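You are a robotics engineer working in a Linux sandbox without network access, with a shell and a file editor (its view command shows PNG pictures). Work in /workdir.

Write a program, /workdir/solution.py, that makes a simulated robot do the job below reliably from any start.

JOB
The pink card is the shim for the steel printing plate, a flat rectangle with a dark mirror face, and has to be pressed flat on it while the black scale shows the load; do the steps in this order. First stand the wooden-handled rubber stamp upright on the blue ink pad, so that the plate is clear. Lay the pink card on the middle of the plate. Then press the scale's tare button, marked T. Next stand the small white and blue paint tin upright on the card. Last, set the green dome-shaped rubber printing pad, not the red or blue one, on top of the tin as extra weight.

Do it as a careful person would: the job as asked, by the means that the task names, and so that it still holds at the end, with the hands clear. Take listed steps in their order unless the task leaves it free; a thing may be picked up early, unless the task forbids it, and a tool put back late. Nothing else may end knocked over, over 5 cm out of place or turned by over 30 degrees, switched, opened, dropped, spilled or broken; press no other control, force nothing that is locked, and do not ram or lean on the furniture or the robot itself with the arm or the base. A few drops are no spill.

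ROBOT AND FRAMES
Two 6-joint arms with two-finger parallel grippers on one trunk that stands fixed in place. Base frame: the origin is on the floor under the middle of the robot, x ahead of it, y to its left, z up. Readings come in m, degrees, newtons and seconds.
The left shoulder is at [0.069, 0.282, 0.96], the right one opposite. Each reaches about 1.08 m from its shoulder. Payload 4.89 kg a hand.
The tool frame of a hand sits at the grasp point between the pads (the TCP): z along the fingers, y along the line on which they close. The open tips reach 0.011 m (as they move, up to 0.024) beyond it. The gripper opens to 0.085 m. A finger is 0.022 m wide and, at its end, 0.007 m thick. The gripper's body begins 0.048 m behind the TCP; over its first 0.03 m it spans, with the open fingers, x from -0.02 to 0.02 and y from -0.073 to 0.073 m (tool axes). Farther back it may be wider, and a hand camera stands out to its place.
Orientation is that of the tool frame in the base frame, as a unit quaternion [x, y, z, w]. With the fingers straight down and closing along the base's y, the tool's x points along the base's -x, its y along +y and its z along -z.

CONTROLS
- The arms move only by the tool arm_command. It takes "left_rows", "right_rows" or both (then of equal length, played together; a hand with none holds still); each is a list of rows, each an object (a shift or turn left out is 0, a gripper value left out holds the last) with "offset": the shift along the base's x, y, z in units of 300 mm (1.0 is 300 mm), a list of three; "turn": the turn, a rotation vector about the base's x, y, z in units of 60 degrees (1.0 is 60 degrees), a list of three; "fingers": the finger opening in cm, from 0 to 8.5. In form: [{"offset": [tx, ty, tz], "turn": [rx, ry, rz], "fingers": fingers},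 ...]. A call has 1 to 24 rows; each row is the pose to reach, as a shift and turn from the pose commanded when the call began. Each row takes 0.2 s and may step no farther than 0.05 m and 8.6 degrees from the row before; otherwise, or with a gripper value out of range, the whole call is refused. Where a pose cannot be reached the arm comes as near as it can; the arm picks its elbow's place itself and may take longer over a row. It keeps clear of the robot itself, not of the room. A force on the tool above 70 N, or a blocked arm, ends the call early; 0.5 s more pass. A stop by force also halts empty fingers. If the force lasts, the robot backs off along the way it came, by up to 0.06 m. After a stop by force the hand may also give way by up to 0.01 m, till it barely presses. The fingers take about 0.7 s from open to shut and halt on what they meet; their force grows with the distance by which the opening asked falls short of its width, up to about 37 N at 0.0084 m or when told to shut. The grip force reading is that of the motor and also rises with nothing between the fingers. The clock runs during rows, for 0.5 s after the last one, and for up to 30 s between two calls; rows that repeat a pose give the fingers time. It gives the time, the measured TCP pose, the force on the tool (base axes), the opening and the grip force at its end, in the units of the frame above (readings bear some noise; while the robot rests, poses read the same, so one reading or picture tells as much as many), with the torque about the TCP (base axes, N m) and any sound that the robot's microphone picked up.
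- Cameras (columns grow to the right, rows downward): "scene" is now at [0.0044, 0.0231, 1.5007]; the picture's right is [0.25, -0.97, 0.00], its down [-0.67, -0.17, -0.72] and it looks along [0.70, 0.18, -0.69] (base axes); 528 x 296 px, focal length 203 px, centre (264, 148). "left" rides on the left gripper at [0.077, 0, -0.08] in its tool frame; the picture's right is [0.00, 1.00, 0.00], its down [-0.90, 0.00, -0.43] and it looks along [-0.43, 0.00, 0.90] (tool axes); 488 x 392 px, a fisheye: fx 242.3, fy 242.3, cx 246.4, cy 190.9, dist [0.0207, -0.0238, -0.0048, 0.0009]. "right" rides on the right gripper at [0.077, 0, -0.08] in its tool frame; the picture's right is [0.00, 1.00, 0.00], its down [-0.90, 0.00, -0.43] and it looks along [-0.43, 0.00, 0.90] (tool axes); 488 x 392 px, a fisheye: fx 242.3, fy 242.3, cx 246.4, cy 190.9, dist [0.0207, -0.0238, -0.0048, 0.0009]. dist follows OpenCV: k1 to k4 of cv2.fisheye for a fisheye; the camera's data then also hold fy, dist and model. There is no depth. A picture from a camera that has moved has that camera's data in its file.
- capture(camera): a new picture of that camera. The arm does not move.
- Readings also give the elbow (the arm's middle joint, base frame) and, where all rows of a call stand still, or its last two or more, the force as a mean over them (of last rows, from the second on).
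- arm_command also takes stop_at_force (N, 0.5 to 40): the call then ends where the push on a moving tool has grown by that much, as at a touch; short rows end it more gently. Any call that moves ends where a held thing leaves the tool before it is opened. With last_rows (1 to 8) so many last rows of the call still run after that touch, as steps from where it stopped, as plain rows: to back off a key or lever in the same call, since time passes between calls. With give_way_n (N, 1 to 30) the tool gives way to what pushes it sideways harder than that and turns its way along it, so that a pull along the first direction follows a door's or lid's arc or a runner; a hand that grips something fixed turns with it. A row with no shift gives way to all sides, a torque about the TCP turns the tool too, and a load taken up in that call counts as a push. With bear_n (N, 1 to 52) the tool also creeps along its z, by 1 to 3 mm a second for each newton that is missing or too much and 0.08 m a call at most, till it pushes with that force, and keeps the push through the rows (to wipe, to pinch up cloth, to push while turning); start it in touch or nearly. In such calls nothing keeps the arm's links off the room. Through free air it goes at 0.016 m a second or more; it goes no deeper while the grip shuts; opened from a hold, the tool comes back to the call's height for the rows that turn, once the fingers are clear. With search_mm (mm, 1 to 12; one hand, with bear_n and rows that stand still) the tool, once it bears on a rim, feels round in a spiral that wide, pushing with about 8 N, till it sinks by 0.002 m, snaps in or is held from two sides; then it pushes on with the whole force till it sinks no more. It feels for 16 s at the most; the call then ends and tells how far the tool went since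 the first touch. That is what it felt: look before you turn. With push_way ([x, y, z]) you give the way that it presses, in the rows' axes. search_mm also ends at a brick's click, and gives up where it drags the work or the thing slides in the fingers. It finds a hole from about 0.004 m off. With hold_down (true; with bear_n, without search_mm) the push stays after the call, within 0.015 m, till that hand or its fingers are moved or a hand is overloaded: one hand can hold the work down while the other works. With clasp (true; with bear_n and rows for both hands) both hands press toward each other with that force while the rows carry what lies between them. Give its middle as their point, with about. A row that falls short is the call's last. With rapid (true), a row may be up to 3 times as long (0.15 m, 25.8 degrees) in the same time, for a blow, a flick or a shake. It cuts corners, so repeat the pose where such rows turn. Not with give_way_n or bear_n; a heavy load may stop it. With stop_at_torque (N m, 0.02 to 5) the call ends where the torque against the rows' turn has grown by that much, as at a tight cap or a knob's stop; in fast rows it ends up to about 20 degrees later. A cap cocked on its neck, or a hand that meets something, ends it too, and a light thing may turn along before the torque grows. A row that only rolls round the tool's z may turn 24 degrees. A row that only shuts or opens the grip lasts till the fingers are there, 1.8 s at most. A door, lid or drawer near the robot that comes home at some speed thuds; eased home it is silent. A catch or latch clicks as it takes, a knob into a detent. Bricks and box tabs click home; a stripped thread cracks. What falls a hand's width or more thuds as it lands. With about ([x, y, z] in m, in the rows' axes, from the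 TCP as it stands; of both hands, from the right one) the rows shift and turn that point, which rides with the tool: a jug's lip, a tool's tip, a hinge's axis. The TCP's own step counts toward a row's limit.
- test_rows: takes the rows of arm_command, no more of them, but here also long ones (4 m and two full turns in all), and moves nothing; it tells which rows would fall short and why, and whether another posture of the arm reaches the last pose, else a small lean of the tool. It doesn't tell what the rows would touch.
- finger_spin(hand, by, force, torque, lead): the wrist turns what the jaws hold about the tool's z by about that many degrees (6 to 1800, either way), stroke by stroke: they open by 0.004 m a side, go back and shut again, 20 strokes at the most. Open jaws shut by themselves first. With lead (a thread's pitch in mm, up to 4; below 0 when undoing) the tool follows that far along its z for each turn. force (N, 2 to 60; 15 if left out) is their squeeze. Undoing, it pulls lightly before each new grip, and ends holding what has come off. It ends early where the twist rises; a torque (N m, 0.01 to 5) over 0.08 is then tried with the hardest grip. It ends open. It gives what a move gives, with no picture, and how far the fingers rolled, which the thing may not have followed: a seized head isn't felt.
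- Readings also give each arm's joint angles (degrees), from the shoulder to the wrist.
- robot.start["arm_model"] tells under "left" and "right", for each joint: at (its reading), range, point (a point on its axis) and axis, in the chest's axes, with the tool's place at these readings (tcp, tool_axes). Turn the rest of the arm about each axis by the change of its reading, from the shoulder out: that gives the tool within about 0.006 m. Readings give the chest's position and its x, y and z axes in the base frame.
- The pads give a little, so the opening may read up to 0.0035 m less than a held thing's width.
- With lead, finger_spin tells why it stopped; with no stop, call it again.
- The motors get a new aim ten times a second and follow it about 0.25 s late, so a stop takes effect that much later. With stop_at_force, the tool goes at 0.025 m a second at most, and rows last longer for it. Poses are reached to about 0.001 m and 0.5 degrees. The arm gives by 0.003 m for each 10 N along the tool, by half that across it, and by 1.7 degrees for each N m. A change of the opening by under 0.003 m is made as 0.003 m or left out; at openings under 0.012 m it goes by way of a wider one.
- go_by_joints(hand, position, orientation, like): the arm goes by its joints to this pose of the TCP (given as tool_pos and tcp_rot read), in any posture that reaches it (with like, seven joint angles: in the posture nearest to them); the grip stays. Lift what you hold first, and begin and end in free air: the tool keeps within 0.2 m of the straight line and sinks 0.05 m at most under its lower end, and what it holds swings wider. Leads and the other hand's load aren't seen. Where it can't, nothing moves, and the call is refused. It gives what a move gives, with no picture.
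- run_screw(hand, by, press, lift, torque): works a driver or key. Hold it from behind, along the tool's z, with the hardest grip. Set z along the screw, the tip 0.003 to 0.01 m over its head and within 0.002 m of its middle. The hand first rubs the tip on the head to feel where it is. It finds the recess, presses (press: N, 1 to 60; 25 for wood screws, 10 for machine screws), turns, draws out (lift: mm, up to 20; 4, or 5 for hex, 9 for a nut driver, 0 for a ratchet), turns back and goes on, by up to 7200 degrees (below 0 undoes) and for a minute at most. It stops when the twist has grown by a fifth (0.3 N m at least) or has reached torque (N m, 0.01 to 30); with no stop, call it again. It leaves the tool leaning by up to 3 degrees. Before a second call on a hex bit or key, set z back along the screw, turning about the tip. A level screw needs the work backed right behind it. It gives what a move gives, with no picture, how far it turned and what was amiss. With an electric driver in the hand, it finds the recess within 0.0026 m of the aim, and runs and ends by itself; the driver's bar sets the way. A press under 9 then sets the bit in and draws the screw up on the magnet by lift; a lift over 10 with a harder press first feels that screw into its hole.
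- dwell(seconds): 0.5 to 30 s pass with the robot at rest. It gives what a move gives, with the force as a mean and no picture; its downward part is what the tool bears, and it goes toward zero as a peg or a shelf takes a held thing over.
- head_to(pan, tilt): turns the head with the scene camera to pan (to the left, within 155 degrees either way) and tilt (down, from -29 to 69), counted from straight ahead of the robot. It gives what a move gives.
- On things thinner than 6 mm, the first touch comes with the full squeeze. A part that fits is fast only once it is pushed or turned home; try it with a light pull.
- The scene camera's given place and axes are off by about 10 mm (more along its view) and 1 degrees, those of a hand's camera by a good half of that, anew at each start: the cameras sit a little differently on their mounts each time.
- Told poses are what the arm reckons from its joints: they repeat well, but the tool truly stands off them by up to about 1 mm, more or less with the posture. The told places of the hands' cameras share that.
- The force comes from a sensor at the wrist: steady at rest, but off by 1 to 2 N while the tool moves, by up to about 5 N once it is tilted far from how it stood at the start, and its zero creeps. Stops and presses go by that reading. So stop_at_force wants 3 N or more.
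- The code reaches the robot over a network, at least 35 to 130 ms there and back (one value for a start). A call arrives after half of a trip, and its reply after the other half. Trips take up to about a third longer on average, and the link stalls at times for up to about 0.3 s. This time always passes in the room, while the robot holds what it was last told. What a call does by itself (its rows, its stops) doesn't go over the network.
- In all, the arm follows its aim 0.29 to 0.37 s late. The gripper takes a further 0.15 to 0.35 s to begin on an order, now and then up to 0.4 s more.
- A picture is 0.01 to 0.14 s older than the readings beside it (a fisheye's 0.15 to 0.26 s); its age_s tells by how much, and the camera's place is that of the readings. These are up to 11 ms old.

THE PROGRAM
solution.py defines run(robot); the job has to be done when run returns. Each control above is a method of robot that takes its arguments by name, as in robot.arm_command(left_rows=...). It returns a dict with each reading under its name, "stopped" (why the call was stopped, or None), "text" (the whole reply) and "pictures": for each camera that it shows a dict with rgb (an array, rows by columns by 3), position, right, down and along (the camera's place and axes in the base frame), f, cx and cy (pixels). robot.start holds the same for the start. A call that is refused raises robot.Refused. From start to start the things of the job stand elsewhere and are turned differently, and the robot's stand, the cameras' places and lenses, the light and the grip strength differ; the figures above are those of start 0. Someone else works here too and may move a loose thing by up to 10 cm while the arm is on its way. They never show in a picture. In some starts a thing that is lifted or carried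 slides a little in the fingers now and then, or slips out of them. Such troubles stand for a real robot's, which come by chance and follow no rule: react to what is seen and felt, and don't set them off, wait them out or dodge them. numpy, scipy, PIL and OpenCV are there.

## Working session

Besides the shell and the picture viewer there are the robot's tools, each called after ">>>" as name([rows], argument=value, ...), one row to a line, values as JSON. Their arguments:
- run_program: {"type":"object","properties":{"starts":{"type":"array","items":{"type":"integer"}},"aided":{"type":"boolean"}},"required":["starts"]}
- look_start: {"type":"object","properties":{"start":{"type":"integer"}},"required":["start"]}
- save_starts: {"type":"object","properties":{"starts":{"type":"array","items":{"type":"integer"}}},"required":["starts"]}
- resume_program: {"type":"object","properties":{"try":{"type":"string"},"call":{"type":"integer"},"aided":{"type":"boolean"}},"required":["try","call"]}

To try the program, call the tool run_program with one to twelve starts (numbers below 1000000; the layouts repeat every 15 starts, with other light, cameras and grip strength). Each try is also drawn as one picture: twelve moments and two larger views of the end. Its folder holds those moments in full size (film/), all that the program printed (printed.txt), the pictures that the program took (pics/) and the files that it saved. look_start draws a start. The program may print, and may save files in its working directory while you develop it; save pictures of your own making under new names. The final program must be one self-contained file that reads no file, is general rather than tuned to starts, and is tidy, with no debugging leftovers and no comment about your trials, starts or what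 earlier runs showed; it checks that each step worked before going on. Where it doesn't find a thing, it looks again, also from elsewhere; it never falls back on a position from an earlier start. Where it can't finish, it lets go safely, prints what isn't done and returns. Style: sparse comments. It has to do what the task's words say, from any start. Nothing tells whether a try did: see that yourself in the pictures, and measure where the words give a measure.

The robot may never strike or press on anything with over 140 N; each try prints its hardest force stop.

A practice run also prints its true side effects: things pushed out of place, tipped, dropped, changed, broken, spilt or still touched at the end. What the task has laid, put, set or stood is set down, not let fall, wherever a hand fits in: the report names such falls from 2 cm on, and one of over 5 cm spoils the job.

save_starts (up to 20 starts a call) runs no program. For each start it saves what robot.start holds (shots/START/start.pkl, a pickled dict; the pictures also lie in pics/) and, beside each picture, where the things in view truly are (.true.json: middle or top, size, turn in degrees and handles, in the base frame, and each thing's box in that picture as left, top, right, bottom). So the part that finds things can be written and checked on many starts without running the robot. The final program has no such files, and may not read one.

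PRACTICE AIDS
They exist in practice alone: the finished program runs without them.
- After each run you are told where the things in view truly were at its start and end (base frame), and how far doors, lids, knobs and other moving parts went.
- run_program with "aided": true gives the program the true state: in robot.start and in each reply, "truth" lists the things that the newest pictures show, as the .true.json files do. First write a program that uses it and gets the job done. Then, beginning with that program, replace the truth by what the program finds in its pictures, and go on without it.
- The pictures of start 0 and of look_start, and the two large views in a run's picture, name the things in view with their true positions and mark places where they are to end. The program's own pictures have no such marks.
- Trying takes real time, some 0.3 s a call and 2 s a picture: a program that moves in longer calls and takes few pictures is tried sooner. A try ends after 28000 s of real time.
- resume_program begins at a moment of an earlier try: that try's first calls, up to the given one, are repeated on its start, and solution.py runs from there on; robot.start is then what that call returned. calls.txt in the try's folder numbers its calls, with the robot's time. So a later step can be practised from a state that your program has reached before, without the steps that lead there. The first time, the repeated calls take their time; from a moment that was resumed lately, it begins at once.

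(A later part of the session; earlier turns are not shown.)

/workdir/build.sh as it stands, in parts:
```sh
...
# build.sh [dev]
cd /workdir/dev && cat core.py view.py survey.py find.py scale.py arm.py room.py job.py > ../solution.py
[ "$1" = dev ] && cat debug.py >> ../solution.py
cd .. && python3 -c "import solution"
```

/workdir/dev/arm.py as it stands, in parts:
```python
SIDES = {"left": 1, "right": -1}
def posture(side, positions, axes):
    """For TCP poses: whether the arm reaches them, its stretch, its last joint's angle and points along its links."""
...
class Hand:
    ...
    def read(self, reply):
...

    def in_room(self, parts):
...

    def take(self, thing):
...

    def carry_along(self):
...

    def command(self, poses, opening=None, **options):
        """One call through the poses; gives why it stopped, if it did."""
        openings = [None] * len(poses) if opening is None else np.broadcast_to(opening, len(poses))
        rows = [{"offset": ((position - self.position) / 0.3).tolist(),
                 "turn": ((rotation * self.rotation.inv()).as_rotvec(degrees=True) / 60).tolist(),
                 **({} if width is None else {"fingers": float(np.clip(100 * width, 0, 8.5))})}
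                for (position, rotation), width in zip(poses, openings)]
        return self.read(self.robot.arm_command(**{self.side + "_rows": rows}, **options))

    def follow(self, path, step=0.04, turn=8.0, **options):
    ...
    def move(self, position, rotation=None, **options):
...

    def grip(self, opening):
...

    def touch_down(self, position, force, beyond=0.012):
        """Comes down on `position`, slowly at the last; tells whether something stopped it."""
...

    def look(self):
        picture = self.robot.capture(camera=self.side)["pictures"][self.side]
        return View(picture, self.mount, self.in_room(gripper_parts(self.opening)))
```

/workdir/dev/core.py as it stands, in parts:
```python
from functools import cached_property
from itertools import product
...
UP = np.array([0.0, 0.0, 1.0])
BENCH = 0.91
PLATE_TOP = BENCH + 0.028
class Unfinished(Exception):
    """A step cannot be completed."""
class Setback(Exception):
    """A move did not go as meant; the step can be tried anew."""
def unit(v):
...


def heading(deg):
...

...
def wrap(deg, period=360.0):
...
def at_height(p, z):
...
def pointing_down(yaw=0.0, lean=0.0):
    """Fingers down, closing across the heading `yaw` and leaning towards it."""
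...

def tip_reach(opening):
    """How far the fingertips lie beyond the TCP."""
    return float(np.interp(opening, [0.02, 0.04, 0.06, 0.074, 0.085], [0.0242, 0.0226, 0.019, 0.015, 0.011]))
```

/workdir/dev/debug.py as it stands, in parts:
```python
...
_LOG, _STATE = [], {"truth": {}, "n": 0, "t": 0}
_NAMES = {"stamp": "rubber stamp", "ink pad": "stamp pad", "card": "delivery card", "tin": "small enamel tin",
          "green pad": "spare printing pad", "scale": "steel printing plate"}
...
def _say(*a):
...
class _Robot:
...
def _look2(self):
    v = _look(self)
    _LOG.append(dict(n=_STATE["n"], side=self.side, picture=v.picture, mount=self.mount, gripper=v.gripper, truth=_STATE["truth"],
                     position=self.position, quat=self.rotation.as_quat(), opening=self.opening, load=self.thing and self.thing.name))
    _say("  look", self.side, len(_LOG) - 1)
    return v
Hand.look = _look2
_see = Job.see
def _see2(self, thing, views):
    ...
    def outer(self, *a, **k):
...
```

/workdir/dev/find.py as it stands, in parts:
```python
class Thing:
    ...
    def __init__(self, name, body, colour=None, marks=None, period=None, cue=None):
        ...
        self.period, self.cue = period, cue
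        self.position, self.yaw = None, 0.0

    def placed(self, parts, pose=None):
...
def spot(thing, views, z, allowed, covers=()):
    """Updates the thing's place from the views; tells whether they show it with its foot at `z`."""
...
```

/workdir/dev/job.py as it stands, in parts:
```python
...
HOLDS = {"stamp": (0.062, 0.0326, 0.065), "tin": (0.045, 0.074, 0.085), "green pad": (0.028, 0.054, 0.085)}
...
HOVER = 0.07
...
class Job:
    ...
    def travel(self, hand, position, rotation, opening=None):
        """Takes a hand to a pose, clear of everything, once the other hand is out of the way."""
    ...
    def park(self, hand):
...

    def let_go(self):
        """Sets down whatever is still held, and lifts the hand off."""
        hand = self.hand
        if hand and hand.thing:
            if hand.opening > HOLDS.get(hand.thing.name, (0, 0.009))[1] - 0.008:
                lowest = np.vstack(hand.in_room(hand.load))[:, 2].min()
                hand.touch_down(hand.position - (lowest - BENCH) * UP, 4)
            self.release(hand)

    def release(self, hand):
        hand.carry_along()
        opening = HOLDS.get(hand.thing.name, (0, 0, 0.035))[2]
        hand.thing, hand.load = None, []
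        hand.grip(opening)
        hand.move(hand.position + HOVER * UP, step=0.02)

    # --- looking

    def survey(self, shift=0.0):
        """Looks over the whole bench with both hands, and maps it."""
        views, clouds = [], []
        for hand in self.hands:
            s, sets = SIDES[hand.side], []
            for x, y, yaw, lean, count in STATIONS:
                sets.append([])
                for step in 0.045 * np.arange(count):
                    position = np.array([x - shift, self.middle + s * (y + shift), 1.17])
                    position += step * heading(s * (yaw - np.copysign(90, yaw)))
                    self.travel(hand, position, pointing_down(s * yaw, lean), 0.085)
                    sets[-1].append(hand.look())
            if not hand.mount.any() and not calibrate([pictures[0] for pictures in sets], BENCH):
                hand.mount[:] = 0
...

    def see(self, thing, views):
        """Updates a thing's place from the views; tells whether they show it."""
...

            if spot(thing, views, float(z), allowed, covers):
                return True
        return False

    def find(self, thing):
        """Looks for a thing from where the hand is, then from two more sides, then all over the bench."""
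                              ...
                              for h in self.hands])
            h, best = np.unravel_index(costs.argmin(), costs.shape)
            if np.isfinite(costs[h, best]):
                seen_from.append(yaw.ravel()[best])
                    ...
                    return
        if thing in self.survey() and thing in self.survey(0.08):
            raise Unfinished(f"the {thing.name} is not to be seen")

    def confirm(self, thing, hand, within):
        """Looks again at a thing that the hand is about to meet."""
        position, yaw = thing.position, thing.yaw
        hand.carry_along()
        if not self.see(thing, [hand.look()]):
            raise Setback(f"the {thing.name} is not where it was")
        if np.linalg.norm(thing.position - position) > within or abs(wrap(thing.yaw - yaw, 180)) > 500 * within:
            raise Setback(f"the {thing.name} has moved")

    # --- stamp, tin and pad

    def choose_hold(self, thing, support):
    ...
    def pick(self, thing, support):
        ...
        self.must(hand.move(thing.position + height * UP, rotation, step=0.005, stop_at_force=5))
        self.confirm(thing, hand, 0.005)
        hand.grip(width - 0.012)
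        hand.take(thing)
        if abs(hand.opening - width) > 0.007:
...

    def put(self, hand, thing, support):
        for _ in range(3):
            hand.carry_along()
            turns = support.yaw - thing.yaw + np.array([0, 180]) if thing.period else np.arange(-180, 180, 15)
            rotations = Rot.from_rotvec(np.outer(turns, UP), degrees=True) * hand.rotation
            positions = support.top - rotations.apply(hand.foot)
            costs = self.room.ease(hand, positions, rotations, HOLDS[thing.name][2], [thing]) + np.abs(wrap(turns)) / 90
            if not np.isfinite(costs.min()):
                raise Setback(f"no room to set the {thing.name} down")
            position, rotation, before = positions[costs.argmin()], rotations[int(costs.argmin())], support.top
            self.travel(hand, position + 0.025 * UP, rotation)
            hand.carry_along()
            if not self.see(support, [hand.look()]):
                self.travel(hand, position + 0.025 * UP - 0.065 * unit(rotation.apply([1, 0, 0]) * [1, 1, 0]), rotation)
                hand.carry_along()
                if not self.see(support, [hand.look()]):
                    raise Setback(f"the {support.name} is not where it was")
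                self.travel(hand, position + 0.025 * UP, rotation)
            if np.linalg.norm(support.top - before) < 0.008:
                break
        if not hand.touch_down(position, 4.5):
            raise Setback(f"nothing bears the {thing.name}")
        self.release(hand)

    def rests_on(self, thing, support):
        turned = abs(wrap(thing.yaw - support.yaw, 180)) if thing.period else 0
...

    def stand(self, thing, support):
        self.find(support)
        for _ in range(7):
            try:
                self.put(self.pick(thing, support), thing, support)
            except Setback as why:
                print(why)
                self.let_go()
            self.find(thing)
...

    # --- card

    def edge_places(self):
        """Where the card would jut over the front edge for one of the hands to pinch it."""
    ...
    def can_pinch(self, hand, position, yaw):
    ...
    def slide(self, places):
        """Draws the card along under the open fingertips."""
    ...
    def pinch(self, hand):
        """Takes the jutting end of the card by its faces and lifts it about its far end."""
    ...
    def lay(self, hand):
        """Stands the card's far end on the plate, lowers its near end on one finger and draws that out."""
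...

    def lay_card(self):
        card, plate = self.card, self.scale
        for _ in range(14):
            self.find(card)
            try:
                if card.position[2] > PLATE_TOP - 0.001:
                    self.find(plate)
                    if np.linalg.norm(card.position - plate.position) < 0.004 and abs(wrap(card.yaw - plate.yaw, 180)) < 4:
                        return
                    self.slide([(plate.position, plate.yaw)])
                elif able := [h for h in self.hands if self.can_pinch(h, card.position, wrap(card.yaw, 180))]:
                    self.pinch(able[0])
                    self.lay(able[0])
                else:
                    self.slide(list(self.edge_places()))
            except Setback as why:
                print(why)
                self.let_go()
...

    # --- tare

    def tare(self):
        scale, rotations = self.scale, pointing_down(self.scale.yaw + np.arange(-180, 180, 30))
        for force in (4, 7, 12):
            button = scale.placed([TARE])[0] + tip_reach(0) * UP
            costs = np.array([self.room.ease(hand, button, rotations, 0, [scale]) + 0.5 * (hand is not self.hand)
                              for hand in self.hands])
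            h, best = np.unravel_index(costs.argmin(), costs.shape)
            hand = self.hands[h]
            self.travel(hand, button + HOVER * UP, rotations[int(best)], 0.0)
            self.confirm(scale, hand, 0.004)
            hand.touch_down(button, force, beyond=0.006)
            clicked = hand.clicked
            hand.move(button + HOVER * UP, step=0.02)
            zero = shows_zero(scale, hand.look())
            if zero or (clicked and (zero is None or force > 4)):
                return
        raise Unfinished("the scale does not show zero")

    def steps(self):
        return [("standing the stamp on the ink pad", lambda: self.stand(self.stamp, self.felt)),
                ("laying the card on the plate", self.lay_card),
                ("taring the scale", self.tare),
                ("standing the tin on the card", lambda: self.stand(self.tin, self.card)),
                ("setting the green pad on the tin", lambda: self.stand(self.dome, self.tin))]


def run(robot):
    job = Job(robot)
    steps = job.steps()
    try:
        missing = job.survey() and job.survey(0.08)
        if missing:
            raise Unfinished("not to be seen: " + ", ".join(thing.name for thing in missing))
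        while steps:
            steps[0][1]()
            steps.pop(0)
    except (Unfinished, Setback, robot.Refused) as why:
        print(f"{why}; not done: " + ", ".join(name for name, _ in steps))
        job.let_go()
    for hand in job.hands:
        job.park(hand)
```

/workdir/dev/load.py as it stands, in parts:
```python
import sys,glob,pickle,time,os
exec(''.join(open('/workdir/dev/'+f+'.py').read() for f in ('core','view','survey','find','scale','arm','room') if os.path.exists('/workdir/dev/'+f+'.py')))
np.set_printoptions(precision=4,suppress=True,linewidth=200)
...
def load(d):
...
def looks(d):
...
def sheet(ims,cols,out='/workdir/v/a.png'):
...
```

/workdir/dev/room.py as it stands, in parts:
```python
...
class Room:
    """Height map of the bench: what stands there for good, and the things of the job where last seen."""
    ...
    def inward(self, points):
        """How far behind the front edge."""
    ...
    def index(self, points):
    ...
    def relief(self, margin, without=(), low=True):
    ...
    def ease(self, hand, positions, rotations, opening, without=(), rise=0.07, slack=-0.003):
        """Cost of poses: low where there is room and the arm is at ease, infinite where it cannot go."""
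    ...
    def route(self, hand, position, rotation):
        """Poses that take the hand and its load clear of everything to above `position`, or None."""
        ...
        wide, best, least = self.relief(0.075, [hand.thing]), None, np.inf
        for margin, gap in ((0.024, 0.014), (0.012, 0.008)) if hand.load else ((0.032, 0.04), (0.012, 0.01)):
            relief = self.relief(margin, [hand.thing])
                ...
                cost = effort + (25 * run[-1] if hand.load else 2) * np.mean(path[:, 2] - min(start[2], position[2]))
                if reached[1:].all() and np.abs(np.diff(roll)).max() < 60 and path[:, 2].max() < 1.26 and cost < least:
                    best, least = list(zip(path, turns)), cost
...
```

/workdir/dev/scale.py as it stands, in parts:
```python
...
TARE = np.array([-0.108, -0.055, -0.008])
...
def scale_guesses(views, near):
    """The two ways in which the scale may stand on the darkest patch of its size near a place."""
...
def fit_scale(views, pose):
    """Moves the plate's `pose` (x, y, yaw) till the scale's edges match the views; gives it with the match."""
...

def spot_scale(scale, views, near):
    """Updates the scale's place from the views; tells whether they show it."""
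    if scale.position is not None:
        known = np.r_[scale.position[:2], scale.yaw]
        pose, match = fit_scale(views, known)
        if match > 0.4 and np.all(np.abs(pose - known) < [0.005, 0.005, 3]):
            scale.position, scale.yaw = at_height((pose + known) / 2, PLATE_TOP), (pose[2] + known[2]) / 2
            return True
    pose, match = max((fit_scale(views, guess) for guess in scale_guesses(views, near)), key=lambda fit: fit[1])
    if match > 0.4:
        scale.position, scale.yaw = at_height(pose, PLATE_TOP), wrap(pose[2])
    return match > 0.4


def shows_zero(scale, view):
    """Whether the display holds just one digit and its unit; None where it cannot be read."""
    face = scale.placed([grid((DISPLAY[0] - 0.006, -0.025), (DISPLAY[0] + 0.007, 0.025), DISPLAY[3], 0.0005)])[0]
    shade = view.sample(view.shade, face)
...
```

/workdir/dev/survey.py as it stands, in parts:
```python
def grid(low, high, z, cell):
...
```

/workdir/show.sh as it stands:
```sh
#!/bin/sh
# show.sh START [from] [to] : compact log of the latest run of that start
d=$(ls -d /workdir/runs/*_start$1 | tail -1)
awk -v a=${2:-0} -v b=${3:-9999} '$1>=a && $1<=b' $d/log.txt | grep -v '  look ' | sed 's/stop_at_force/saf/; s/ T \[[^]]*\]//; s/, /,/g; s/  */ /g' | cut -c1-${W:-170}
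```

View /workdir/v/a.png

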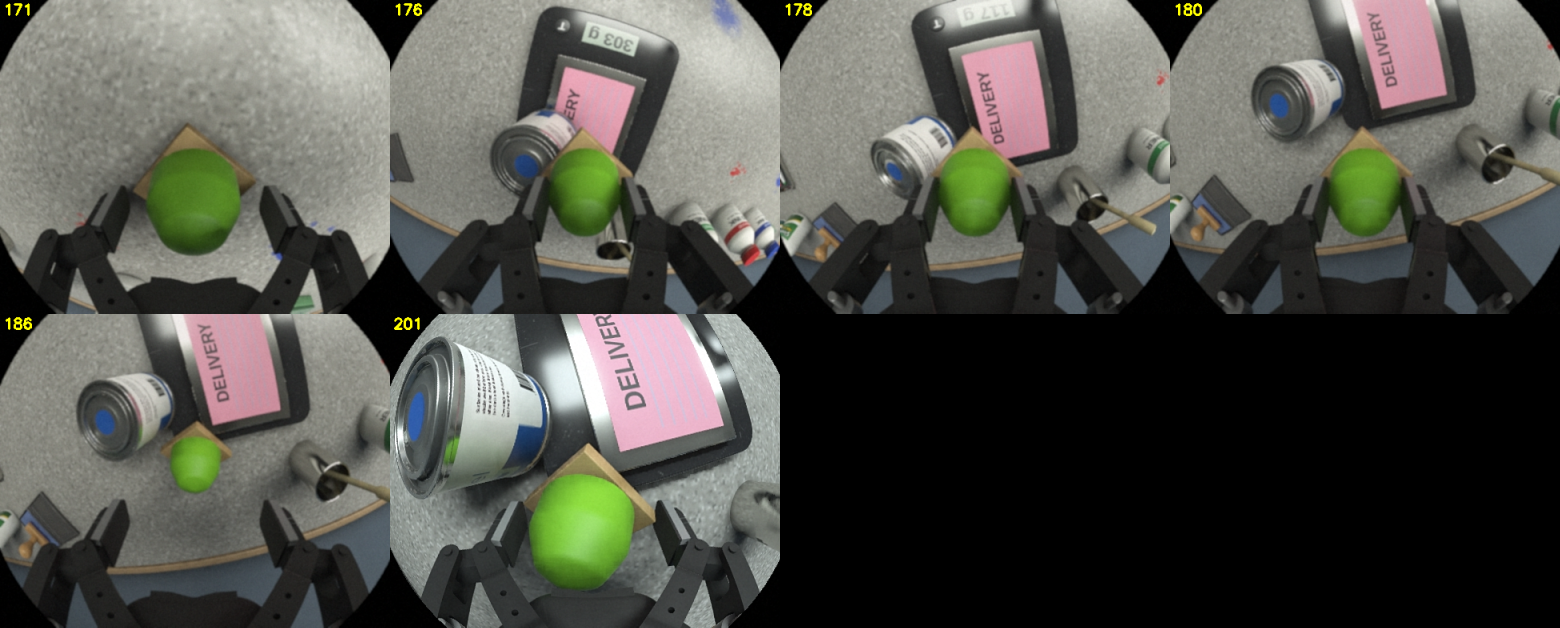

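```bash
cd /workdir && W=150 ./show.sh 60 30 | grep -v ' cmd ' ; echo; W=150 ./show.sh 62 26; echo;  W=150 ./show.sh 72 30 | grep -v ' cmd '; cat dev/t_room.py
```

```text
 30 40.2 SEE scale True [0.6488 0.1314 0.938 ] 0.7 err [-1.2 -1.6] 0.7 true [0.65 0.133 0.933] tilt 0 1.6s
 30 40.2 SEE ink pad True [ 0.9109 -0.2629 0.91 ] 41.3 err [2.9 4.1] -0.7 true [ 0.908 -0.267 0.924] tilt None 0.6s
 30 40.2 SEE card True [ 0.684 -0.0703 0.91 ] 162.7 err [1. 0.7] 0.7 true [ 0.683 -0.071 0.911] tilt 0 0.4s
 30 40.2 SEE stamp True [0.6488 0.1334 0.938 ] 89.4 err [-1.2 0.4] -0.6 true [0.65 0.133 0.977] tilt 0 0.3s
 30 40.2 SEE tin True [0.5486 0.3882 0.91 ] 0.0 err [-1.4 -1.8] 0.0 true [0.55 0.39 0.946] tilt 0 0.2s
 30 40.2 SEE green pad True [0.4667 0.2743 0.91 ] 0.0 err [-3.3 0.3] 0.0 true [0.47 0.274 0.938] tilt 0 0.2s
 30 40.2 STAND stamp ink pad
 30 40.2 FIND ink pad
 33 59.8 SEE ink pad True [ 0.9069 -0.266 0.91 ] 42.8 err [-1.1 1. ] 0.8 true [ 0.908 -0.267 0.924] tilt None 0.1s
 33 59.8 PICK stamp ink pad
 37 68.6 SEE stamp True [0.6491 0.1323 0.938 ] 87.7 err [-0.9 -0.7] -2.3 true [0.65 0.133 0.977] tilt 0 0.2s
 40 72.8 SEE stamp True [0.6486 0.1325 0.938 ] 87.1 err [-1.4 -0.5] -2.9 true [0.65 0.133 0.977] tilt 0 0.1s
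 41 75.0 PUT right stamp ink pad
 45 82.5 SEE ink pad True [ 0.9045 -0.2665 0.91 ] 43.3 err [-3.5 0.5] 1.3 true [ 0.908 -0.267 0.924] tilt None 0.1s
 49 89.6 FIND stamp
 50 89.6 SEE stamp True [ 0.9089 -0.2657 0.924 ] 42.1 err [0.9 0.3] -3.9 true [ 0.908 -0.266 0.963] tilt 0 0.1s
 50 89.6 LAY_CARD
 50 89.6 FIND card
 53 95.7 SEE card True [ 0.682 -0.0707 0.91 ] 162.7 err [-1. 0.3] 0.7 true [ 0.683 -0.071 0.911] tilt 0 0.1s
 53 95.7 SLIDE 
 56 100.3 SEE card True [ 0.6823 -0.0716 0.91 ] 162.6 err [-0.7 -0.6] 0.6 true [ 0.683 -0.071 0.911] tilt 0 0.1s
 58 104.3 SEE card True [ 0.6818 -0.0711 0.91 ] 162.6 err [-1.2 -0.1] 0.6 true [ 0.683 -0.071 0.911] tilt 0 0.1s
 63 116.4 FIND card
 64 116.4 SEE card True [ 0.4649 -0.0728 0.91 ] 157.3 err [-1.1 0.2] 0.3 true [ 0.466 -0.073 0.911] tilt 0 0.1s
 64 116.4 SLIDE 
 67 120.2 SEE card True [ 0.465 -0.0733 0.91 ] 157.4 err [-1. -0.3] 0.4 true [ 0.466 -0.073 0.911] tilt 0 0.1s
 69 124.1 SEE card True [ 0.4645 -0.0722 0.91 ] 157.4 err [-1.5 0.8] 0.4 true [ 0.466 -0.073 0.911] tilt 0 0.1s
 74 136.0 FIND card
 75 136.0 SEE card True [ 0.4276 -0.0684 0.91 ] 161.2 err [-0.4 -0.4] 1.2 true [ 0.428 -0.068 0.911] tilt 0 0.1s
 75 136.0 PINCH left
 82 154.8 SEE card True [ 0.4287 -0.0661 0.91 ] 160.7 err [0.7 1.9] 0.7 true [ 0.428 -0.068 0.911] tilt 0 0.0s
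 87 165.8 LAY left
 90 170.9 SEE scale True [0.6485 0.1322 0.938 ] 0.4 err [-1.5 -0.8] 0.4 true [0.65 0.133 0.933] tilt 0 0.4s
 95 184.2 FIND card
 96 184.2 SEE card True [0.6502 0.1298 0.938 ] 0.1 err [-0.8 0.8] 0.1 true [0.651 0.129 0.939] tilt 0 0.0s
 96 184.2 FIND scale
 97 184.2 SEE scale True [0.6476 0.1326 0.938 ] 0.2 err [-2.4 -0.4] 0.2 true [0.65 0.133 0.933] tilt 0 0.5s
 97 184.2 TARE
102 195.1 SEE scale True [0.654 0.136 0.938] -0.0 err [4. 3.] -0.0 true [0.65 0.133 0.933] tilt 0 1.2s
102 195.1 RAISED in tare Setback('the scale has moved')
102 195.1 LET_GO

 27 40.8 cmd right 10 {} [0.5997,0.1298,1.1706] F [-0.1,-0.2,0.7] op 0.0851 0.1 
 29 42.2 cmd right 2 {} [0.6435,0.118,1.1686] F [0.5,0.3,0.4] op 0.0851 0.0 
 30 42.2 SEE scale True [0.5986 0.2298 0.938 ] -0.3 err [-1.4 -1.2] -0.3 true [0.6 0.231 0.933] tilt 0 1.7s
 30 42.2 SEE ink pad True [0.5874 0.0465 0.91 ] 98.2 err [-0.6 -0.5] 0.2 true [0.588 0.047 0.924] tilt None 0.5s
 30 42.2 SEE card True [ 0.4585 -0.1166 0.91 ] 77.9 err [ 0.5 -0.6] -0.1 true [ 0.458 -0.116 0.911] tilt 0 0.3s
 30 42.2 SEE stamp True [0.5984 0.229 0.938 ] 90.3 err [-1.6 -2. ] 0.3 true [0.6 0.231 0.977] tilt 0 0.2s
 30 42.2 SEE tin True [0.5003 0.4897 0.91 ] 0.0 err [ 0.3 -2.3] 0.0 true [0.5 0.492 0.946] tilt 0 0.2s
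 30 42.2 SEE green pad True [0.615 0.6369 0.91 ] 0.0 err [ 2. -1.1] 0.0 true [0.613 0.638 0.938] tilt 0 0.2s
 30 42.2 STAND stamp ink pad
 30 42.2 FIND ink pad
 30 42.2 RAISED in find Setback('no clear way for the right hand')
 30 42.2 RAISED in stand Setback('no clear way for the right hand')
 30 42.2 LET_GO
 31 64.4 cmd right 24 {} [0.5124,-0.3162,1.1707] F [0.1,0.7,0.1] op 0.0851 0.1 
 32 68.3 cmd right 16 {} [0.4196,-0.62,1.1697] F [0.4,0.6,0.2] op 0.0851 0.1 

 30 38.6 SEE scale True [ 0.5474 -0.0175 0.938 ] 0.1 err [-2.6 1.5] 0.1 true [ 0.55 -0.019 0.933] tilt 0 1.5s
 30 38.6 SEE ink pad True [ 0.4989 -0.2437 0.91 ] 139.0 err [-1.1 1.3] 0.0 true [ 0.5 -0.245 0.924] tilt None 0.4s
 30 38.6 SEE card True [ 0.3555 -0.3155 0.91 ] 105.6 err [-3.5 0.5] 0.6 true [ 0.359 -0.316 0.911] tilt 0 0.3s
 30 38.6 SEE stamp True [ 0.5478 -0.0177 0.938 ] 89.6 err [-2.2 1.3] -0.4 true [ 0.55 -0.019 0.977] tilt 0 0.3s
 30 38.6 SEE tin True [0.5692 0.2322 0.91 ] 0.0 err [-0.8 -1.8] 0.0 true [0.57 0.234 0.946] tilt 0 0.2s
 30 38.6 SEE green pad True [0.33 0.0086 0.91 ] 0.0 err [-4. -0.4] 0.0 true [0.334 0.009 0.938] tilt 0 0.2s
 30 38.6 STAND stamp ink pad
 30 38.6 FIND ink pad
 33 58.0 SEE ink pad True [ 0.4979 -0.2438 0.91 ] 139.2 err [-2.1 1.2] 0.2 true [ 0.5 -0.245 0.924] tilt None 0.1s
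 33 58.0 PICK stamp ink pad
 39 74.4 SEE stamp True [ 0.5492 -0.0197 0.938 ] 91.9 err [-0.8 -0.7] 1.9 true [ 0.55 -0.019 0.977] tilt 0 0.1s
 42 78.5 SEE stamp True [ 0.5493 -0.0203 0.938 ] 93.0 err [-0.7 -1.3] 3.0 true [ 0.55 -0.019 0.977] tilt 0 0.1s
 43 80.6 PUT left stamp ink pad
 46 84.7 SEE ink pad True [ 0.4958 -0.2477 0.91 ] 138.0 err [-4.2 -2.7] -1.0 true [ 0.5 -0.245 0.924] tilt None 0.1s
 50 92.1 FIND stamp
 51 92.1 SEE stamp True [ 0.4981 -0.2443 0.924 ] 139.2 err [ 1.1 -0.3] 3.2 true [ 0.497 -0.244 0.963] tilt 0 0.1s
 51 92.1 LAY_CARD
 51 92.1 FIND card
 54 96.8 SEE card True [ 0.357 -0.3171 0.91 ] 104.8 err [-2. -1.1] -0.2 true [ 0.359 -0.316 0.911] tilt 0 0.1s
 54 96.8 SLIDE 
 57 103.5 SEE card True [ 0.3576 -0.3155 0.91 ] 105.2 err [-1.4 0.5] 0.2 true [ 0.359 -0.316 0.911] tilt 0 0.1s
 59 107.4 SEE card True [ 0.4409 -0.3655 0.91 ] 105.6 err [0.9 0.5] -0.4 true [ 0.44 -0.366 0.911] tilt 0 0.1s
 59 107.4 RAISED in slide Setback('the card has moved')
 59 107.4 LET_GO
 59 107.4 FIND card
 60 107.4 SEE card True [ 0.4409 -0.3655 0.91 ] 105.6 err [0.9 0.5] -0.4 true [ 0.44 -0.366 0.911] tilt 0 0.1s
 60 107.4 SLIDE 
 66 125.1 SEE card True [ 0.4388 -0.3648 0.91 ] 105.9 err [-1.2 1.2] -0.1 true [ 0.44 -0.366 0.911] tilt 0 0.1s
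 68 129.0 SEE card True [ 0.4387 -0.3646 0.91 ] 106.0 err [-1.3 1.4] 0.0 true [ 0.44 -0.366 0.911] tilt 0 0.1s
 73 141.0 FIND card
 74 141.0 SEE card True [ 0.3547 -0.1955 0.91 ] 141.7 err [-1.3 1.5] 0.7 true [ 0.356 -0.197 0.911] tilt 0 0.1s
 74 141.0 SLIDE 
 77 144.9 SEE card True [ 0.3542 -0.1957 0.91 ] 141.7 err [-1.8 1.3] 0.7 true [ 0.356 -0.197 0.911] tilt 0 0.0s
 79 148.8 SEE card True [ 0.3541 -0.1952 0.91 ] 141.7 err [-1.9 1.8] 0.7 true [ 0.356 -0.197 0.911] tilt 0 0.1s
 84 161.1 FIND card
 85 161.1 SEE card True [ 0.3263 -0.188 0.91 ] 159.9 err [-1.7 1. ] -0.1 true [ 0.328 -0.189 0.911] tilt 0 0.1s
 85 161.1 PINCH left
 91 179.7 SEE card True [ 0.3279 -0.1881 0.91 ] 159.9 err [-0.1 0.9] -0.1 true [ 0.328 -0.189 0.911] tilt 0 0.1s
 96 190.7 LAY left
 99 195.4 SEE scale True [ 0.5474 -0.0179 0.938 ] 0.1 err [-2.6 1.1] 0.1 true [ 0.55 -0.019 0.933] tilt 0 0.4s
104 208.7 FIND card
105 208.7 SEE card True [ 0.5504 -0.0179 0.938 ] 0.3 err [0.4 1.1] 0.3 true [ 0.55 -0.019 0.939] tilt 0 0.0s
105 208.7 FIND scale
106 208.7 SEE scale True [ 0.548 -0.0185 0.938 ] -0.0 err [-2. 0.5] -0.0 true [ 0.55 -0.019 0.933] tilt 0 0.4s
106 208.7 TARE
111 219.4 SEE scale True [ 0.5491 -0.0177 0.938 ] 0.4 err [-0.9 1.3] 0.4 true [ 0.55 -0.019 0.933] tilt 0 0.4s
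115 227.0 STAND tin card
115 227.0 FIND card
116 227.0 SEE card True [ 0.5514 -0.018 0.938 ] 0.7 err [1.4 1. ] 0.7 true [ 0.55 -0.019 0.939] tilt 0 0.1s
116 227.0 PICK tin card
120 235.2 SEE tin True [0.5708 0.2334 0.91 ] 0.0 err [ 0.8 -0.6] 0.0 true [0.57 0.234 0.946] tilt 0 0.0s
123 239.2 SEE tin True [0.5707 0.2332 0.91 ] 0.0 err [ 0.7 -0.8] 0.0 true [0.57 0.234 0.946] tilt 0 0.0s
124 241.1 PUT left tin card
127 245.6 SEE card True [ 0.5484 -0.0208 0.938 ] 0.2 err [-1.6 -1.8] 0.2 true [ 0.55 -0.019 0.939] tilt 0 0.1s
131 252.6 FIND tin
132 252.6 SEE tin True [ 0.5518 -0.0189 0.9395] 0.0 err [ 0.8 -0.9] 0.0 true [ 0.551 -0.018 0.976] tilt 0 0.0s
132 252.6 STAND green pad tin
132 252.6 FIND tin
133 252.6 SEE tin True [ 0.5516 -0.0188 0.9395] 0.0 err [ 0.6 -0.8] 0.0 true [ 0.551 -0.018 0.976] tilt 0 0.0s
133 252.6 PICK green pad tin
139 270.5 SEE green pad True [0.3322 0.0101 0.91 ] 0.0 err [-1.8 1.1] 0.0 true [0.334 0.009 0.938] tilt 0 0.0s
142 274.5 SEE green pad True [0.3316 0.0094 0.91 ] 0.0 err [-2.4 0.4] 0.0 true [0.334 0.009 0.938] tilt 0 0.0s
143 276.5 PUT right green pad tin
146 281.7 SEE tin False [ 0.5516 -0.0188 0.9395] 0.0 err [ 0.6 -0.8] 0.0 true [ 0.551 -0.018 0.976] tilt 0 0.0s
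148 283.6 SEE tin True [ 0.5493 -0.0172 0.9395] 0.0 err [-1.7 0.8] 0.0 true [ 0.551 -0.018 0.976] tilt 0 0.0s
153 292.5 FIND green pad
154 292.5 SEE green pad True [ 0.552 -0.0177 1.0115] 0.1 err [-2. 1.3] 0.0 true [ 0.554 -0.019 1.04 ] tilt 0 0.0s
exec(open('dev/load.py').read())
ims=[]
for d in sorted(glob.glob('runs/006_*')):
    V,T=load(d); views=V['left']+V['right']; t0=time.time()
    K={'rubber stamp':make_stamp,'stamp pad':make_felt,'delivery card':make_card,'small enamel tin':make_tin,'spare printing pad':make_dome,'steel printing plate':make_scale}
    things=[]
    for n,mk in K.items():
        th=mk(); t=T[n]; th.position=at_height(t.get('centre',t.get('top')),t['foot_top_z'][0] if 'foot_top_z' in t else BENCH); th.yaw=t['yaw']; things.append(th)
    things[-1].position[2]=PLATE_TOP; things[-1].yaw=0
    room=Room(views,things); t1=time.time()
    cloud=np.vstack([stereo(*views[i:i+2]) for i in range(0,8,2)]); t2=time.time()
    room.furnish(views,cloud); print(d,room.slope,room.offset,t1-t0,t2-t1,time.time()-t2)
    H=room.relief(0)-BENCH
    im=cv2.applyColorMap((np.clip(H/0.3,0,1)**0.7*255).astype(np.uint8),cv2.COLORMAP_TURBO); im[H<-0.02]=0
    m=np.uint8(np.clip(mosaic(views,room.cells,0.6)*150,0,255))
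    ims.append(np.hstack([cv2.resize(x[60:280,50:470],None,fx=2,fy=2,interpolation=0)[::-1,::-1] for x in (im,np.dstack([m]*3))]))
cv2.imwrite('v/a.png',cv2.resize(np.vstack(ims),None,fx=0.85,fy=0.85,interpolation=cv2.INTER_AREA))
# kinematics check
exec(open('dev/kin.py').read().split("if __name__")[0])
for side in SIDES:
  for p,R in (([0.6,0.1,1.0],pointing_down(40,20)),([0.27,-0.1,0.92],pointing_ahead(-15,20,1)),([0.5,0.1,1.0],pointing_ahead(0,50,1))):
    q,e=ik(side,np.array(p),R.as_matrix(),np.array(M[side]['at'],float)); r=posture(side,np.array([p]),R.as_matrix()[None])
    print(side,q.round(0),round(e,4),r[0],r[1],r[2],r[3][0,3],fk(side,q)[2][4])
print(pointing_ahead(-15,20,1).as_matrix(),pinchR(-15,20,-1))
```

```bash
cd /workdir && python3 - <<'E'
s=open('dev/load.py').read()
s=s.replace("'scale','arm','room')","'scale','arm','room','job')")
s+='''
NAMES={"stamp": "rubber stamp", "ink pad": "stamp pad", "card": "delivery card", "tin": "small enamel tin","green pad": "spare printing pad", "scale": "steel printing plate"}
class Fake:
    start={s+k:v for s in('left','right') for k,v in(('_tool_pos',[0.42,0.62*SIDES[s],1.17]),('_tcp_rot',pointing_down(20*SIDES[s]).as_quat()),('_opening',0.085),('_ft_force',[0,0,0]))}|dict(stopped=None,text='')
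def state(d,n):
    """job as it truly stood at call n, room as the run mapped it"""
    L,R=looks(d); job=Job(Fake); room=Room.__new__(Room); room.things=job.things; room.slope,room.offset=R['slope'],R['offset']
    room.cells=grid(room.LOW,room.HIGH,BENCH,room.CELL); inw=room.inward(room.cells)
    room.bare=np.float32(np.select([inw<-0.004,inw>room.DEPTH],[0.7,2.0],BENCH)); room.tall,room.low=R['tall'],R['low']; job.room=room
    for l in L:
        if l['n']>n: break
        for t in job.things:
            tr=l['truth'].get(NAMES[t.name])
            if tr:
                t.position=at_height(tr.get('centre',tr.get('top')),tr['foot_top_z'][0] if 'foot_top_z' in tr else BENCH); t.yaw=tr['yaw']
                if t.name=='scale': t.position[2]=PLATE_TOP; t.yaw-=90
        last=l
    job.hand=h=job.hands[last['side']=='right']; h.position,h.rotation,h.opening,h.mount=last['position'],Rot.from_quat(last['quat']),last['opening'],last['mount']
    return job,L
def mapim(job,z=2):
    H=job.room.relief(0)-BENCH
    im=cv2.applyColorMap((np.clip(H/0.3,0,1)**0.7*255).astype(np.uint8),cv2.COLORMAP_TURBO); im[H<-0.02]=0
    return cv2.resize(im[60:280,50:470],None,fx=z,fy=z,interpolation=0)[::-1,::-1]
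'''
open('dev/load.py','w').write(s)
E
cat > /tmp/t.py <<'E'
exec(open('/workdir/dev/load.py').read())
ims=[]
for s in ('60','62','68','72'):
    job,L=state(s,30); ims.append(mapim(job,1.5))
sheet(ims,2)
job,L=state('62',30); h=job.hand; thing=job.felt
lean, yaw = np.meshgrid((0, 20, 40), np.arange(-180, 180, 30))
rotations = pointing_down(yaw, lean); positions = thing.top - 0.16 * rotations.apply(UP)
c=job.room.ease(h, positions, rotations, 0.085, rise=0)+lean.ravel()/20
for i in np.argsort(c)[:8]:
    print(yaw.ravel()[i],lean.ravel()[i],c[i],job.room.route(h,positions[i],rotations[int(i)]) is not None, posture('right',positions[i][None],rotations[int(i)].as_matrix()[None])[:3])
print(posture('right',h.position[None],h.rotation.as_matrix()[None]))
E
python3 /tmp/t.py; W=150 ./show.sh 60 58 76 | grep -v 'SEE\|FIND'; W=150 ./show.sh 72 68 85 | grep  bear
```

```text
30 0 9.836175806845602e-06 False (array([ True]), array([0.696]), array([0.5332]))
60 0 0.030044786635596087 True (array([ True]), array([0.696]), array([-29.4668]))
0 0 0.03225862274023904 False (array([ True]), array([0.696]), array([30.5332]))
90 0 0.12236347411960675 True (array([ True]), array([0.696]), array([-59.4668]))
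-30 0 0.12679114632889266 False (array([ True]), array([0.696]), array([60.5332]))
120 0 0.2769658986278389 False (array([ True]), array([0.696]), array([-89.4668]))
-60 0 0.2836074069417678 False (array([ True]), array([0.696]), array([90.5332]))
150 0 0.4938520601602928 False (array([ True]), array([0.696]), array([-119.4668]))
(array([False]), array([0.8166]), array([-41.8083]), array([[[ 0.4216, -0.1853,  1.2558],
        [ 0.4916, -0.1399,  1.3073],
        [ 0.5616, -0.0945,  1.3587],
        [ 0.6315, -0.049 ,  1.4102],
        [ 0.6133, -0.0209,  1.4102],
        [ 0.595 ,  0.0072,  1.4102],
        [ 0.5768,  0.0353,  1.4102],
        [ 0.5586,  0.0634,  1.4102],
        [ 0.5795,  0.077 ,  1.4103],
        [ 0.6005,  0.0906,  1.4104],
        [ 0.6215,  0.1042,  1.4105],
        [ 0.6424,  0.1178,  1.4106]]]))
 59 105.6 cmd right 2 {'saf': 3} [0.6815,-0.0717,0.9278] F [0.2,0.0,0.3] op 0.0851 0.3 
 60 107.5 cmd right 7 {'saf': 3} [0.6825,-0.0713,0.923] F [0.1,-0.2,1.4] op 0.0851 0.2 STOP stopped in row 7 (right hand): the force on the tool chang
 61 113.0 cmd right 24 {'bear_n': 9} [0.4714,-0.0671,0.9218] F [3.1,0.1,8.8] op 0.0856 1.2 
 62 114.7 cmd right 5 {'bear_n': 9} [0.4262,-0.0674,0.9226] F [3.1,-0.5,8.4] op 0.0856 0.7 
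 63 116.4 cmd right 5 {} [0.4243,-0.068,1.0188] F [-0.4,-0.3,0.6] op 0.0851 0.1 
 64 116.4 SLIDE 
 65 119.3 cmd right 4 {} [0.4649,-0.0722,1.0152] F [0.2,0.0,0.9] op 0.0851 0.0 
 66 120.2 cmd right 1 {} [0.4658,-0.0735,1.012] F [-0.5,0.0,0.3] op 0.0851 0.1 
 68 124.1 cmd right 8 {'saf': 5} [0.4642,-0.073,0.9375] F [0.6,-0.3,0.5] op 0.0851 0.1 
 70 125.5 cmd right 2 {'saf': 3} [0.4642,-0.0718,0.9286] F [-0.2,-0.4,0.4] op 0.0851 0.1 
 71 127.3 cmd right 8 {'saf': 3} [0.4652,-0.0723,0.923] F [0.1,-0.3,1.4] op 0.0851 0.1 STOP stopped in row 7 (right hand): the force on the tool chang
 72 132.8 cmd right 24 {'bear_n': 9} [0.4341,-0.0681,0.922] F [3.4,-1.5,9.8] op 0.0865 2.9 
 73 134.3 cmd right 4 {'bear_n': 9} [0.4263,-0.0669,0.9223] F [3.2,-0.3,8.9] op 0.086 1.5 
 74 136.0 cmd right 5 {} [0.4244,-0.0671,1.0189] F [0.1,-0.1,0.6] op 0.0851 0.1 
 75 136.0 PINCH left
 76 141.8 cmd right 24 {} [0.4217,-0.5214,1.1485] F [0.1,-0.3,0.5] op 0.0851 0.1 
 71 137.8 cmd right 24 {'bear_n': 9} [0.3303,-0.2173,0.9214] F [0.0,-2.8,7.6] op 0.086 0.8 
 72 139.3 cmd right 4 {'bear_n': 9} [0.3237,-0.1872,0.9206] F [0.8,-2.8,7.4] op 0.0864 2.6 
 82 157.9 cmd right 24 {'bear_n': 9} [0.3308,-0.1893,0.9223] F [2.9,-1.5,10.5] op 0.086 1.5 
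 83 159.4 cmd right 4 {'bear_n': 9} [0.3244,-0.1873,0.9224] F [2.6,-0.5,8.0] op 0.086 1.2 
```

View /workdir/v/a.png

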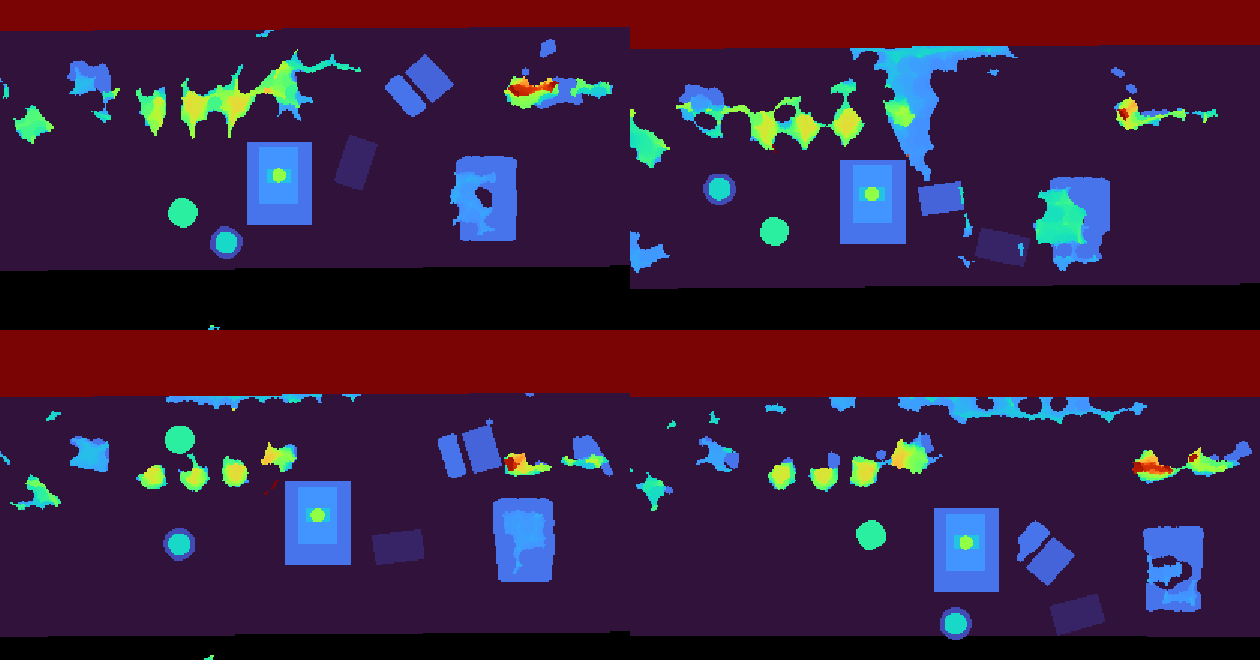

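```bash
cd /workdir
cat > dev/sub.py <<'E'
def sub(f,a,b):
    s=open('/workdir/dev/'+f).read(); assert s.count(a)==1,(f,a,s.count(a)); open('/workdir/dev/'+f,'w').write(s.replace(a,b))
def cut(f,a,b,new):
    s=open('/workdir/dev/'+f).read(); assert s.count(a)==1,(f,a,s.count(a)); i=s.index(a); j=s.index(b,i+1) if b else len(s)
    open('/workdir/dev/'+f,'w').write(s[:i]+new+s[j:])
E
python3 - <<'E'
exec(open('/workdir/dev/sub.py').read())
sub('arm.py','''    def look(self):
''','''    def look(self):
        self.read(self.robot.dwell(seconds=0.5))
        self.carry_along()
''')
sub('arm.py','''        return self.read(self.robot.arm_command(**{self.side + "_rows": rows}, **options))
''','''        stopped = self.read(self.robot.arm_command(**{self.side + "_rows": rows}, **options))
        if stopped and "left the tool" in stopped and self.thing:
            name = self.thing.name
            self.leave()
            raise Setback(f"the {name} slipped out")
        return stopped
''')
sub('arm.py','''    def command(self''','''    def leave(self):
        self.carry_along()
        self.thing, self.load = None, []

    def command(self''')
cut('scale.py','def spot_scale','def shows_zero','''def spot_scale(scale, views, near):
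    """Updates the scale's place from the views; tells whether they show it."""
    known = None if scale.position is None else np.r_[scale.position[:2], scale.yaw]

    def unmoved(pose):
        return known is not None and np.linalg.norm(pose[:2] - known[:2]) < 0.012 and abs(wrap(pose[2] - known[2])) < 6

    pose, match = (known, 0.0) if known is None else fit_scale(views, known)
    if match < 0.4 or not unmoved(pose):
        pose, match = max((fit_scale(views, guess) for guess in scale_guesses(views, near)), key=lambda fit: fit[1])
    if match > 0.4:
        pose = known + 0.25 * wrap(pose - known) if unmoved(pose) else pose
        scale.position, scale.yaw = at_height(pose, PLATE_TOP), wrap(pose[2])
    return match > 0.4


''')
sub('room.py','((0.024, 0.014), (0.012, 0.008)) if hand.load','((0.024, 0.032), (0.012, 0.025)) if hand.load')
sub('room.py','if reached[1:].all() and','if reached[t > 0.1].all() and')
cut('job.py','    def let_go(self):','    # --- looking','''    def let_go(self):
        """Sets down whatever is still held, and lifts the hand off."""
        hand = self.hand
        if hand.thing:
            lowest = np.vstack(hand.in_room(hand.load))[:, 2].min()
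            with suppress(Setback):
                hand.touch_down(hand.position - (lowest - BENCH) * UP, 4)
                self.release(hand)
        elif hand.position[2] < BENCH + 0.14:
            hand.move(hand.position + HOVER * UP, step=0.02)

    def release(self, hand):
        opening = HOLDS.get(hand.thing.name, (0, 0, 0.035))[2]
        hand.leave()
        hand.grip(opening)
        hand.move(hand.position + HOVER * UP, step=0.02)

    def persist(self, action, *things, tries=8):
        """Repeats an action till it tells that its aim is met."""
        for _ in range(tries):
            try:
                if action(*things):
                    return
            except Setback as why:
                print(why)
                self.let_go()
        raise Unfinished("too many setbacks")

''')
sub('core.py','from functools','from contextlib import suppress\nfrom functools')
cut('job.py','''                for step in 0.045''','''            if not hand.mount.any()''','''                rotation = pointing_down(s * yaw, lean)
                places = [x - shift, self.middle + s * (y + shift), 1.17] + np.outer(
                    0.045 * np.arange(count), heading(s * (yaw - np.copysign(90, yaw))))
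                while posture(hand.side, places, np.array([rotation.as_matrix()] * count))[1].max() > 0.785:
                    places += [-0.005, 0.005 * s, 0]
                for place in places:
                    self.travel(hand, place, rotation, 0.085)
                    sets[-1].append(hand.look())
''')
cut('job.py','''            h, best = np.unravel_index(costs.argmin(), costs.shape)
            if np.isfinite(costs[h, best]):''','''        if thing in self.survey()''','''            for h, best in cheapest(costs):
                with suppress(Setback):
                    self.travel(self.hands[h], positions[best], rotations[best], 0.085)
                    seen_from.append(yaw.ravel()[best])
                    break
            if self.see(thing, [self.hand.look()]):
                return
''')
sub('core.py','def tip_reach','''def cheapest(costs, count=6):
    """Indices of the lowest finite costs, the lowest first."""
    costs = np.asarray(costs)
    order = [i for i in np.argsort(costs, axis=None)[:count] if np.isfinite(costs.flat[i])]
    return [tuple(map(int, np.unravel_index(i, costs.shape))) for i in order]


def tip_reach''')
cut('job.py','''        hand.carry_along()
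        if not self.see(thing, [hand.look()]):''','''    # --- stamp''','''        if not self.see(thing, [hand.look()]):
            raise Setback(f"the {thing.name} is not where it was")
        turned = abs(wrap(thing.yaw - yaw, 180)) if thing is self.card else 0
        if np.linalg.norm(thing.position - position) > within or turned > 500 * within:
            raise Setback(f"the {thing.name} has moved")

''')
cut('job.py','''        self.confirm(thing, hand, 0.005)
        hand.grip(width''','''        hand.take(thing)''','''        position, yaw = thing.position, thing.yaw
        self.confirm(thing, hand, 0.009)
        thing.position, thing.yaw = position, yaw
        hand.grip(width - 0.012)
''')
cut('job.py','    def put(self','    def rests_on','''    def put(self, hand, thing, support):
        for _ in range(3):
            hand.carry_along()
            turns = support.yaw - thing.yaw + np.array([0, 180]) if thing.period else np.arange(-180, 180, 15)
            rotations = Rot.from_rotvec(np.outer(turns, UP), degrees=True) * hand.rotation
            positions = support.top - rotations.apply(hand.foot)
            costs = self.room.ease(hand, positions, rotations, HOLDS[thing.name][2], [thing]) + np.abs(wrap(turns)) / 90
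            if not np.isfinite(costs.min()):
                raise Setback(f"no room to set the {thing.name} down")
            above, rotation = positions[costs.argmin()] + 0.034 * UP, rotations[int(costs.argmin())]
            before = support.top
            self.travel(hand, above, rotation)
            view = hand.look()
            if not self.see(support, [view]):
                self.travel(hand, above - 0.065 * unit(rotation.apply([1, 0, 0]) * [1, 1, 0]), rotation)
                if not self.see(support, [hand.look()]):
                    raise Setback(f"the {support.name} is not where it was")
                self.travel(hand, above, rotation)
            if np.linalg.norm(support.top - before) < 0.008:
                break
        if not hand.touch_down(above - 0.034 * UP, 4.5):
            raise Setback(f"nothing bears the {thing.name}")
        self.release(hand)

''')
cut('job.py','    def stand(self','    # --- card','''    def stand(self, thing, support):
        self.find(support)
        self.find(thing, anew=False)
        self.put(self.pick(thing, support), thing, support)
        self.find(thing)
        return self.rests_on(thing, support)

''')
sub('job.py','''    def find(self, thing):''','''    def find(self, thing, anew=True):''')
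sub('job.py','''        hand = self.hand
        if np.linalg.norm(hand.position - thing.position) < 0.2''','''        hand = self.hand
        if thing.seen and not anew:
            return
        if np.linalg.norm(hand.position - thing.position) < 0.2''')
sub('job.py','''            if spot(thing, views, float(z), allowed, covers):
                return True
        return False
''','''            thing.seen = spot(thing, views, float(z), allowed, covers)
            if thing.seen:
                break
        return thing.seen
''')
sub('find.py','self.position, self.yaw = None, 0.0','self.position, self.yaw, self.seen = None, 0.0, False')
sub('arm.py','''        self.carry_along()
        self.thing, self.load = None, []
''','''        self.carry_along()
        self.thing.seen = False
        self.thing, self.load = None, []
''')
cut('job.py','    def lay_card(self):','    # --- tare','''    def lay_card(self):
        """Takes the card one stage nearer to the middle of the plate; tells whether it lies there."""
        card, plate = self.card, self.scale
        self.find(card)
        if card.position[2] > PLATE_TOP - 0.001:
            self.find(plate)
            if np.linalg.norm(card.position - plate.position) < 0.004 and abs(wrap(card.yaw - plate.yaw, 180)) < 4:
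                return True
            self.slide([(plate.position, plate.yaw)])
        elif able := [h for h in self.hands if self.can_pinch(h, card.position, wrap(card.yaw, 180))]:
            self.pinch(able[0])
            self.lay(able[0])
        else:
            self.slide(list(self.edge_places()))
        return False

''')
sub('job.py','''        hand.thing, hand.load = None, []
        slopes''','''        hand.leave()
        slopes''')
cut('job.py','    def tare(self):','','''    def tare(self):
        scale = self.scale
        rotations = pointing_down(scale.yaw + np.arange(-180, 180, 30))
        button = scale.placed([TARE])[0] + tip_reach(0) * UP
        costs = [self.room.ease(hand, button, rotations, 0, [scale]) + 0.5 * (hand is not self.hand)
                 for hand in self.hands]
        h, best = np.unravel_index(np.argmin(costs), np.shape(costs))
        hand = self.hands[h]
        self.travel(hand, button + HOVER * UP, rotations[int(best)], 0.0)
        self.confirm(scale, hand, 0.004)
        for force in (4, 8):
            hand.touch_down(button, force, beyond=0.006)
            clicked = hand.clicked
            hand.move(button + HOVER * UP, step=0.02)
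            zero = shows_zero(scale, hand.look())
            if zero or (clicked and (zero is None or force > 4)):
                return True
        return False

    def steps(self):
        return [("looking over the bench", lambda: self.persist(lambda: not self.survey() or not self.survey(0.08), tries=2)),
                ("standing the stamp on the ink pad", lambda: self.persist(self.stand, self.stamp, self.felt)),
                ("laying the card on the plate", lambda: self.persist(self.lay_card, tries=18)),
                ("taring the scale", lambda: self.persist(self.tare, tries=3)),
                ("standing the tin on the card", lambda: self.persist(self.stand, self.tin, self.card)),
                ("setting the green pad on the tin", lambda: self.persist(self.stand, self.dome, self.tin))]


def run(robot):
    job = Job(robot)
    steps = job.steps()
    try:
        while steps:
            steps[0][1]()
            steps.pop(0)
    except (Unfinished, robot.Refused) as why:
        print(f"{why}; not done: " + ", ".join(name for name, _ in steps))
        job.let_go()
    for hand in job.hands:
        with suppress(Setback):
            job.park(hand)
''')
sub('debug.py','''    _say("  look", self.side, len(_LOG) - 1)
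''','''    _say("  look", self.side, len(_LOG) - 1)
    t = self.thing and _STATE["truth"].get(_NAMES[self.thing.name])
    if t: _say("HELD", self.thing.name, "true-TCP", (np.array(t["centre"]) - self.position).round(3), "tilt", t.get("tilt"))
''')
E
./build.sh dev
```

```text
(no output)
```

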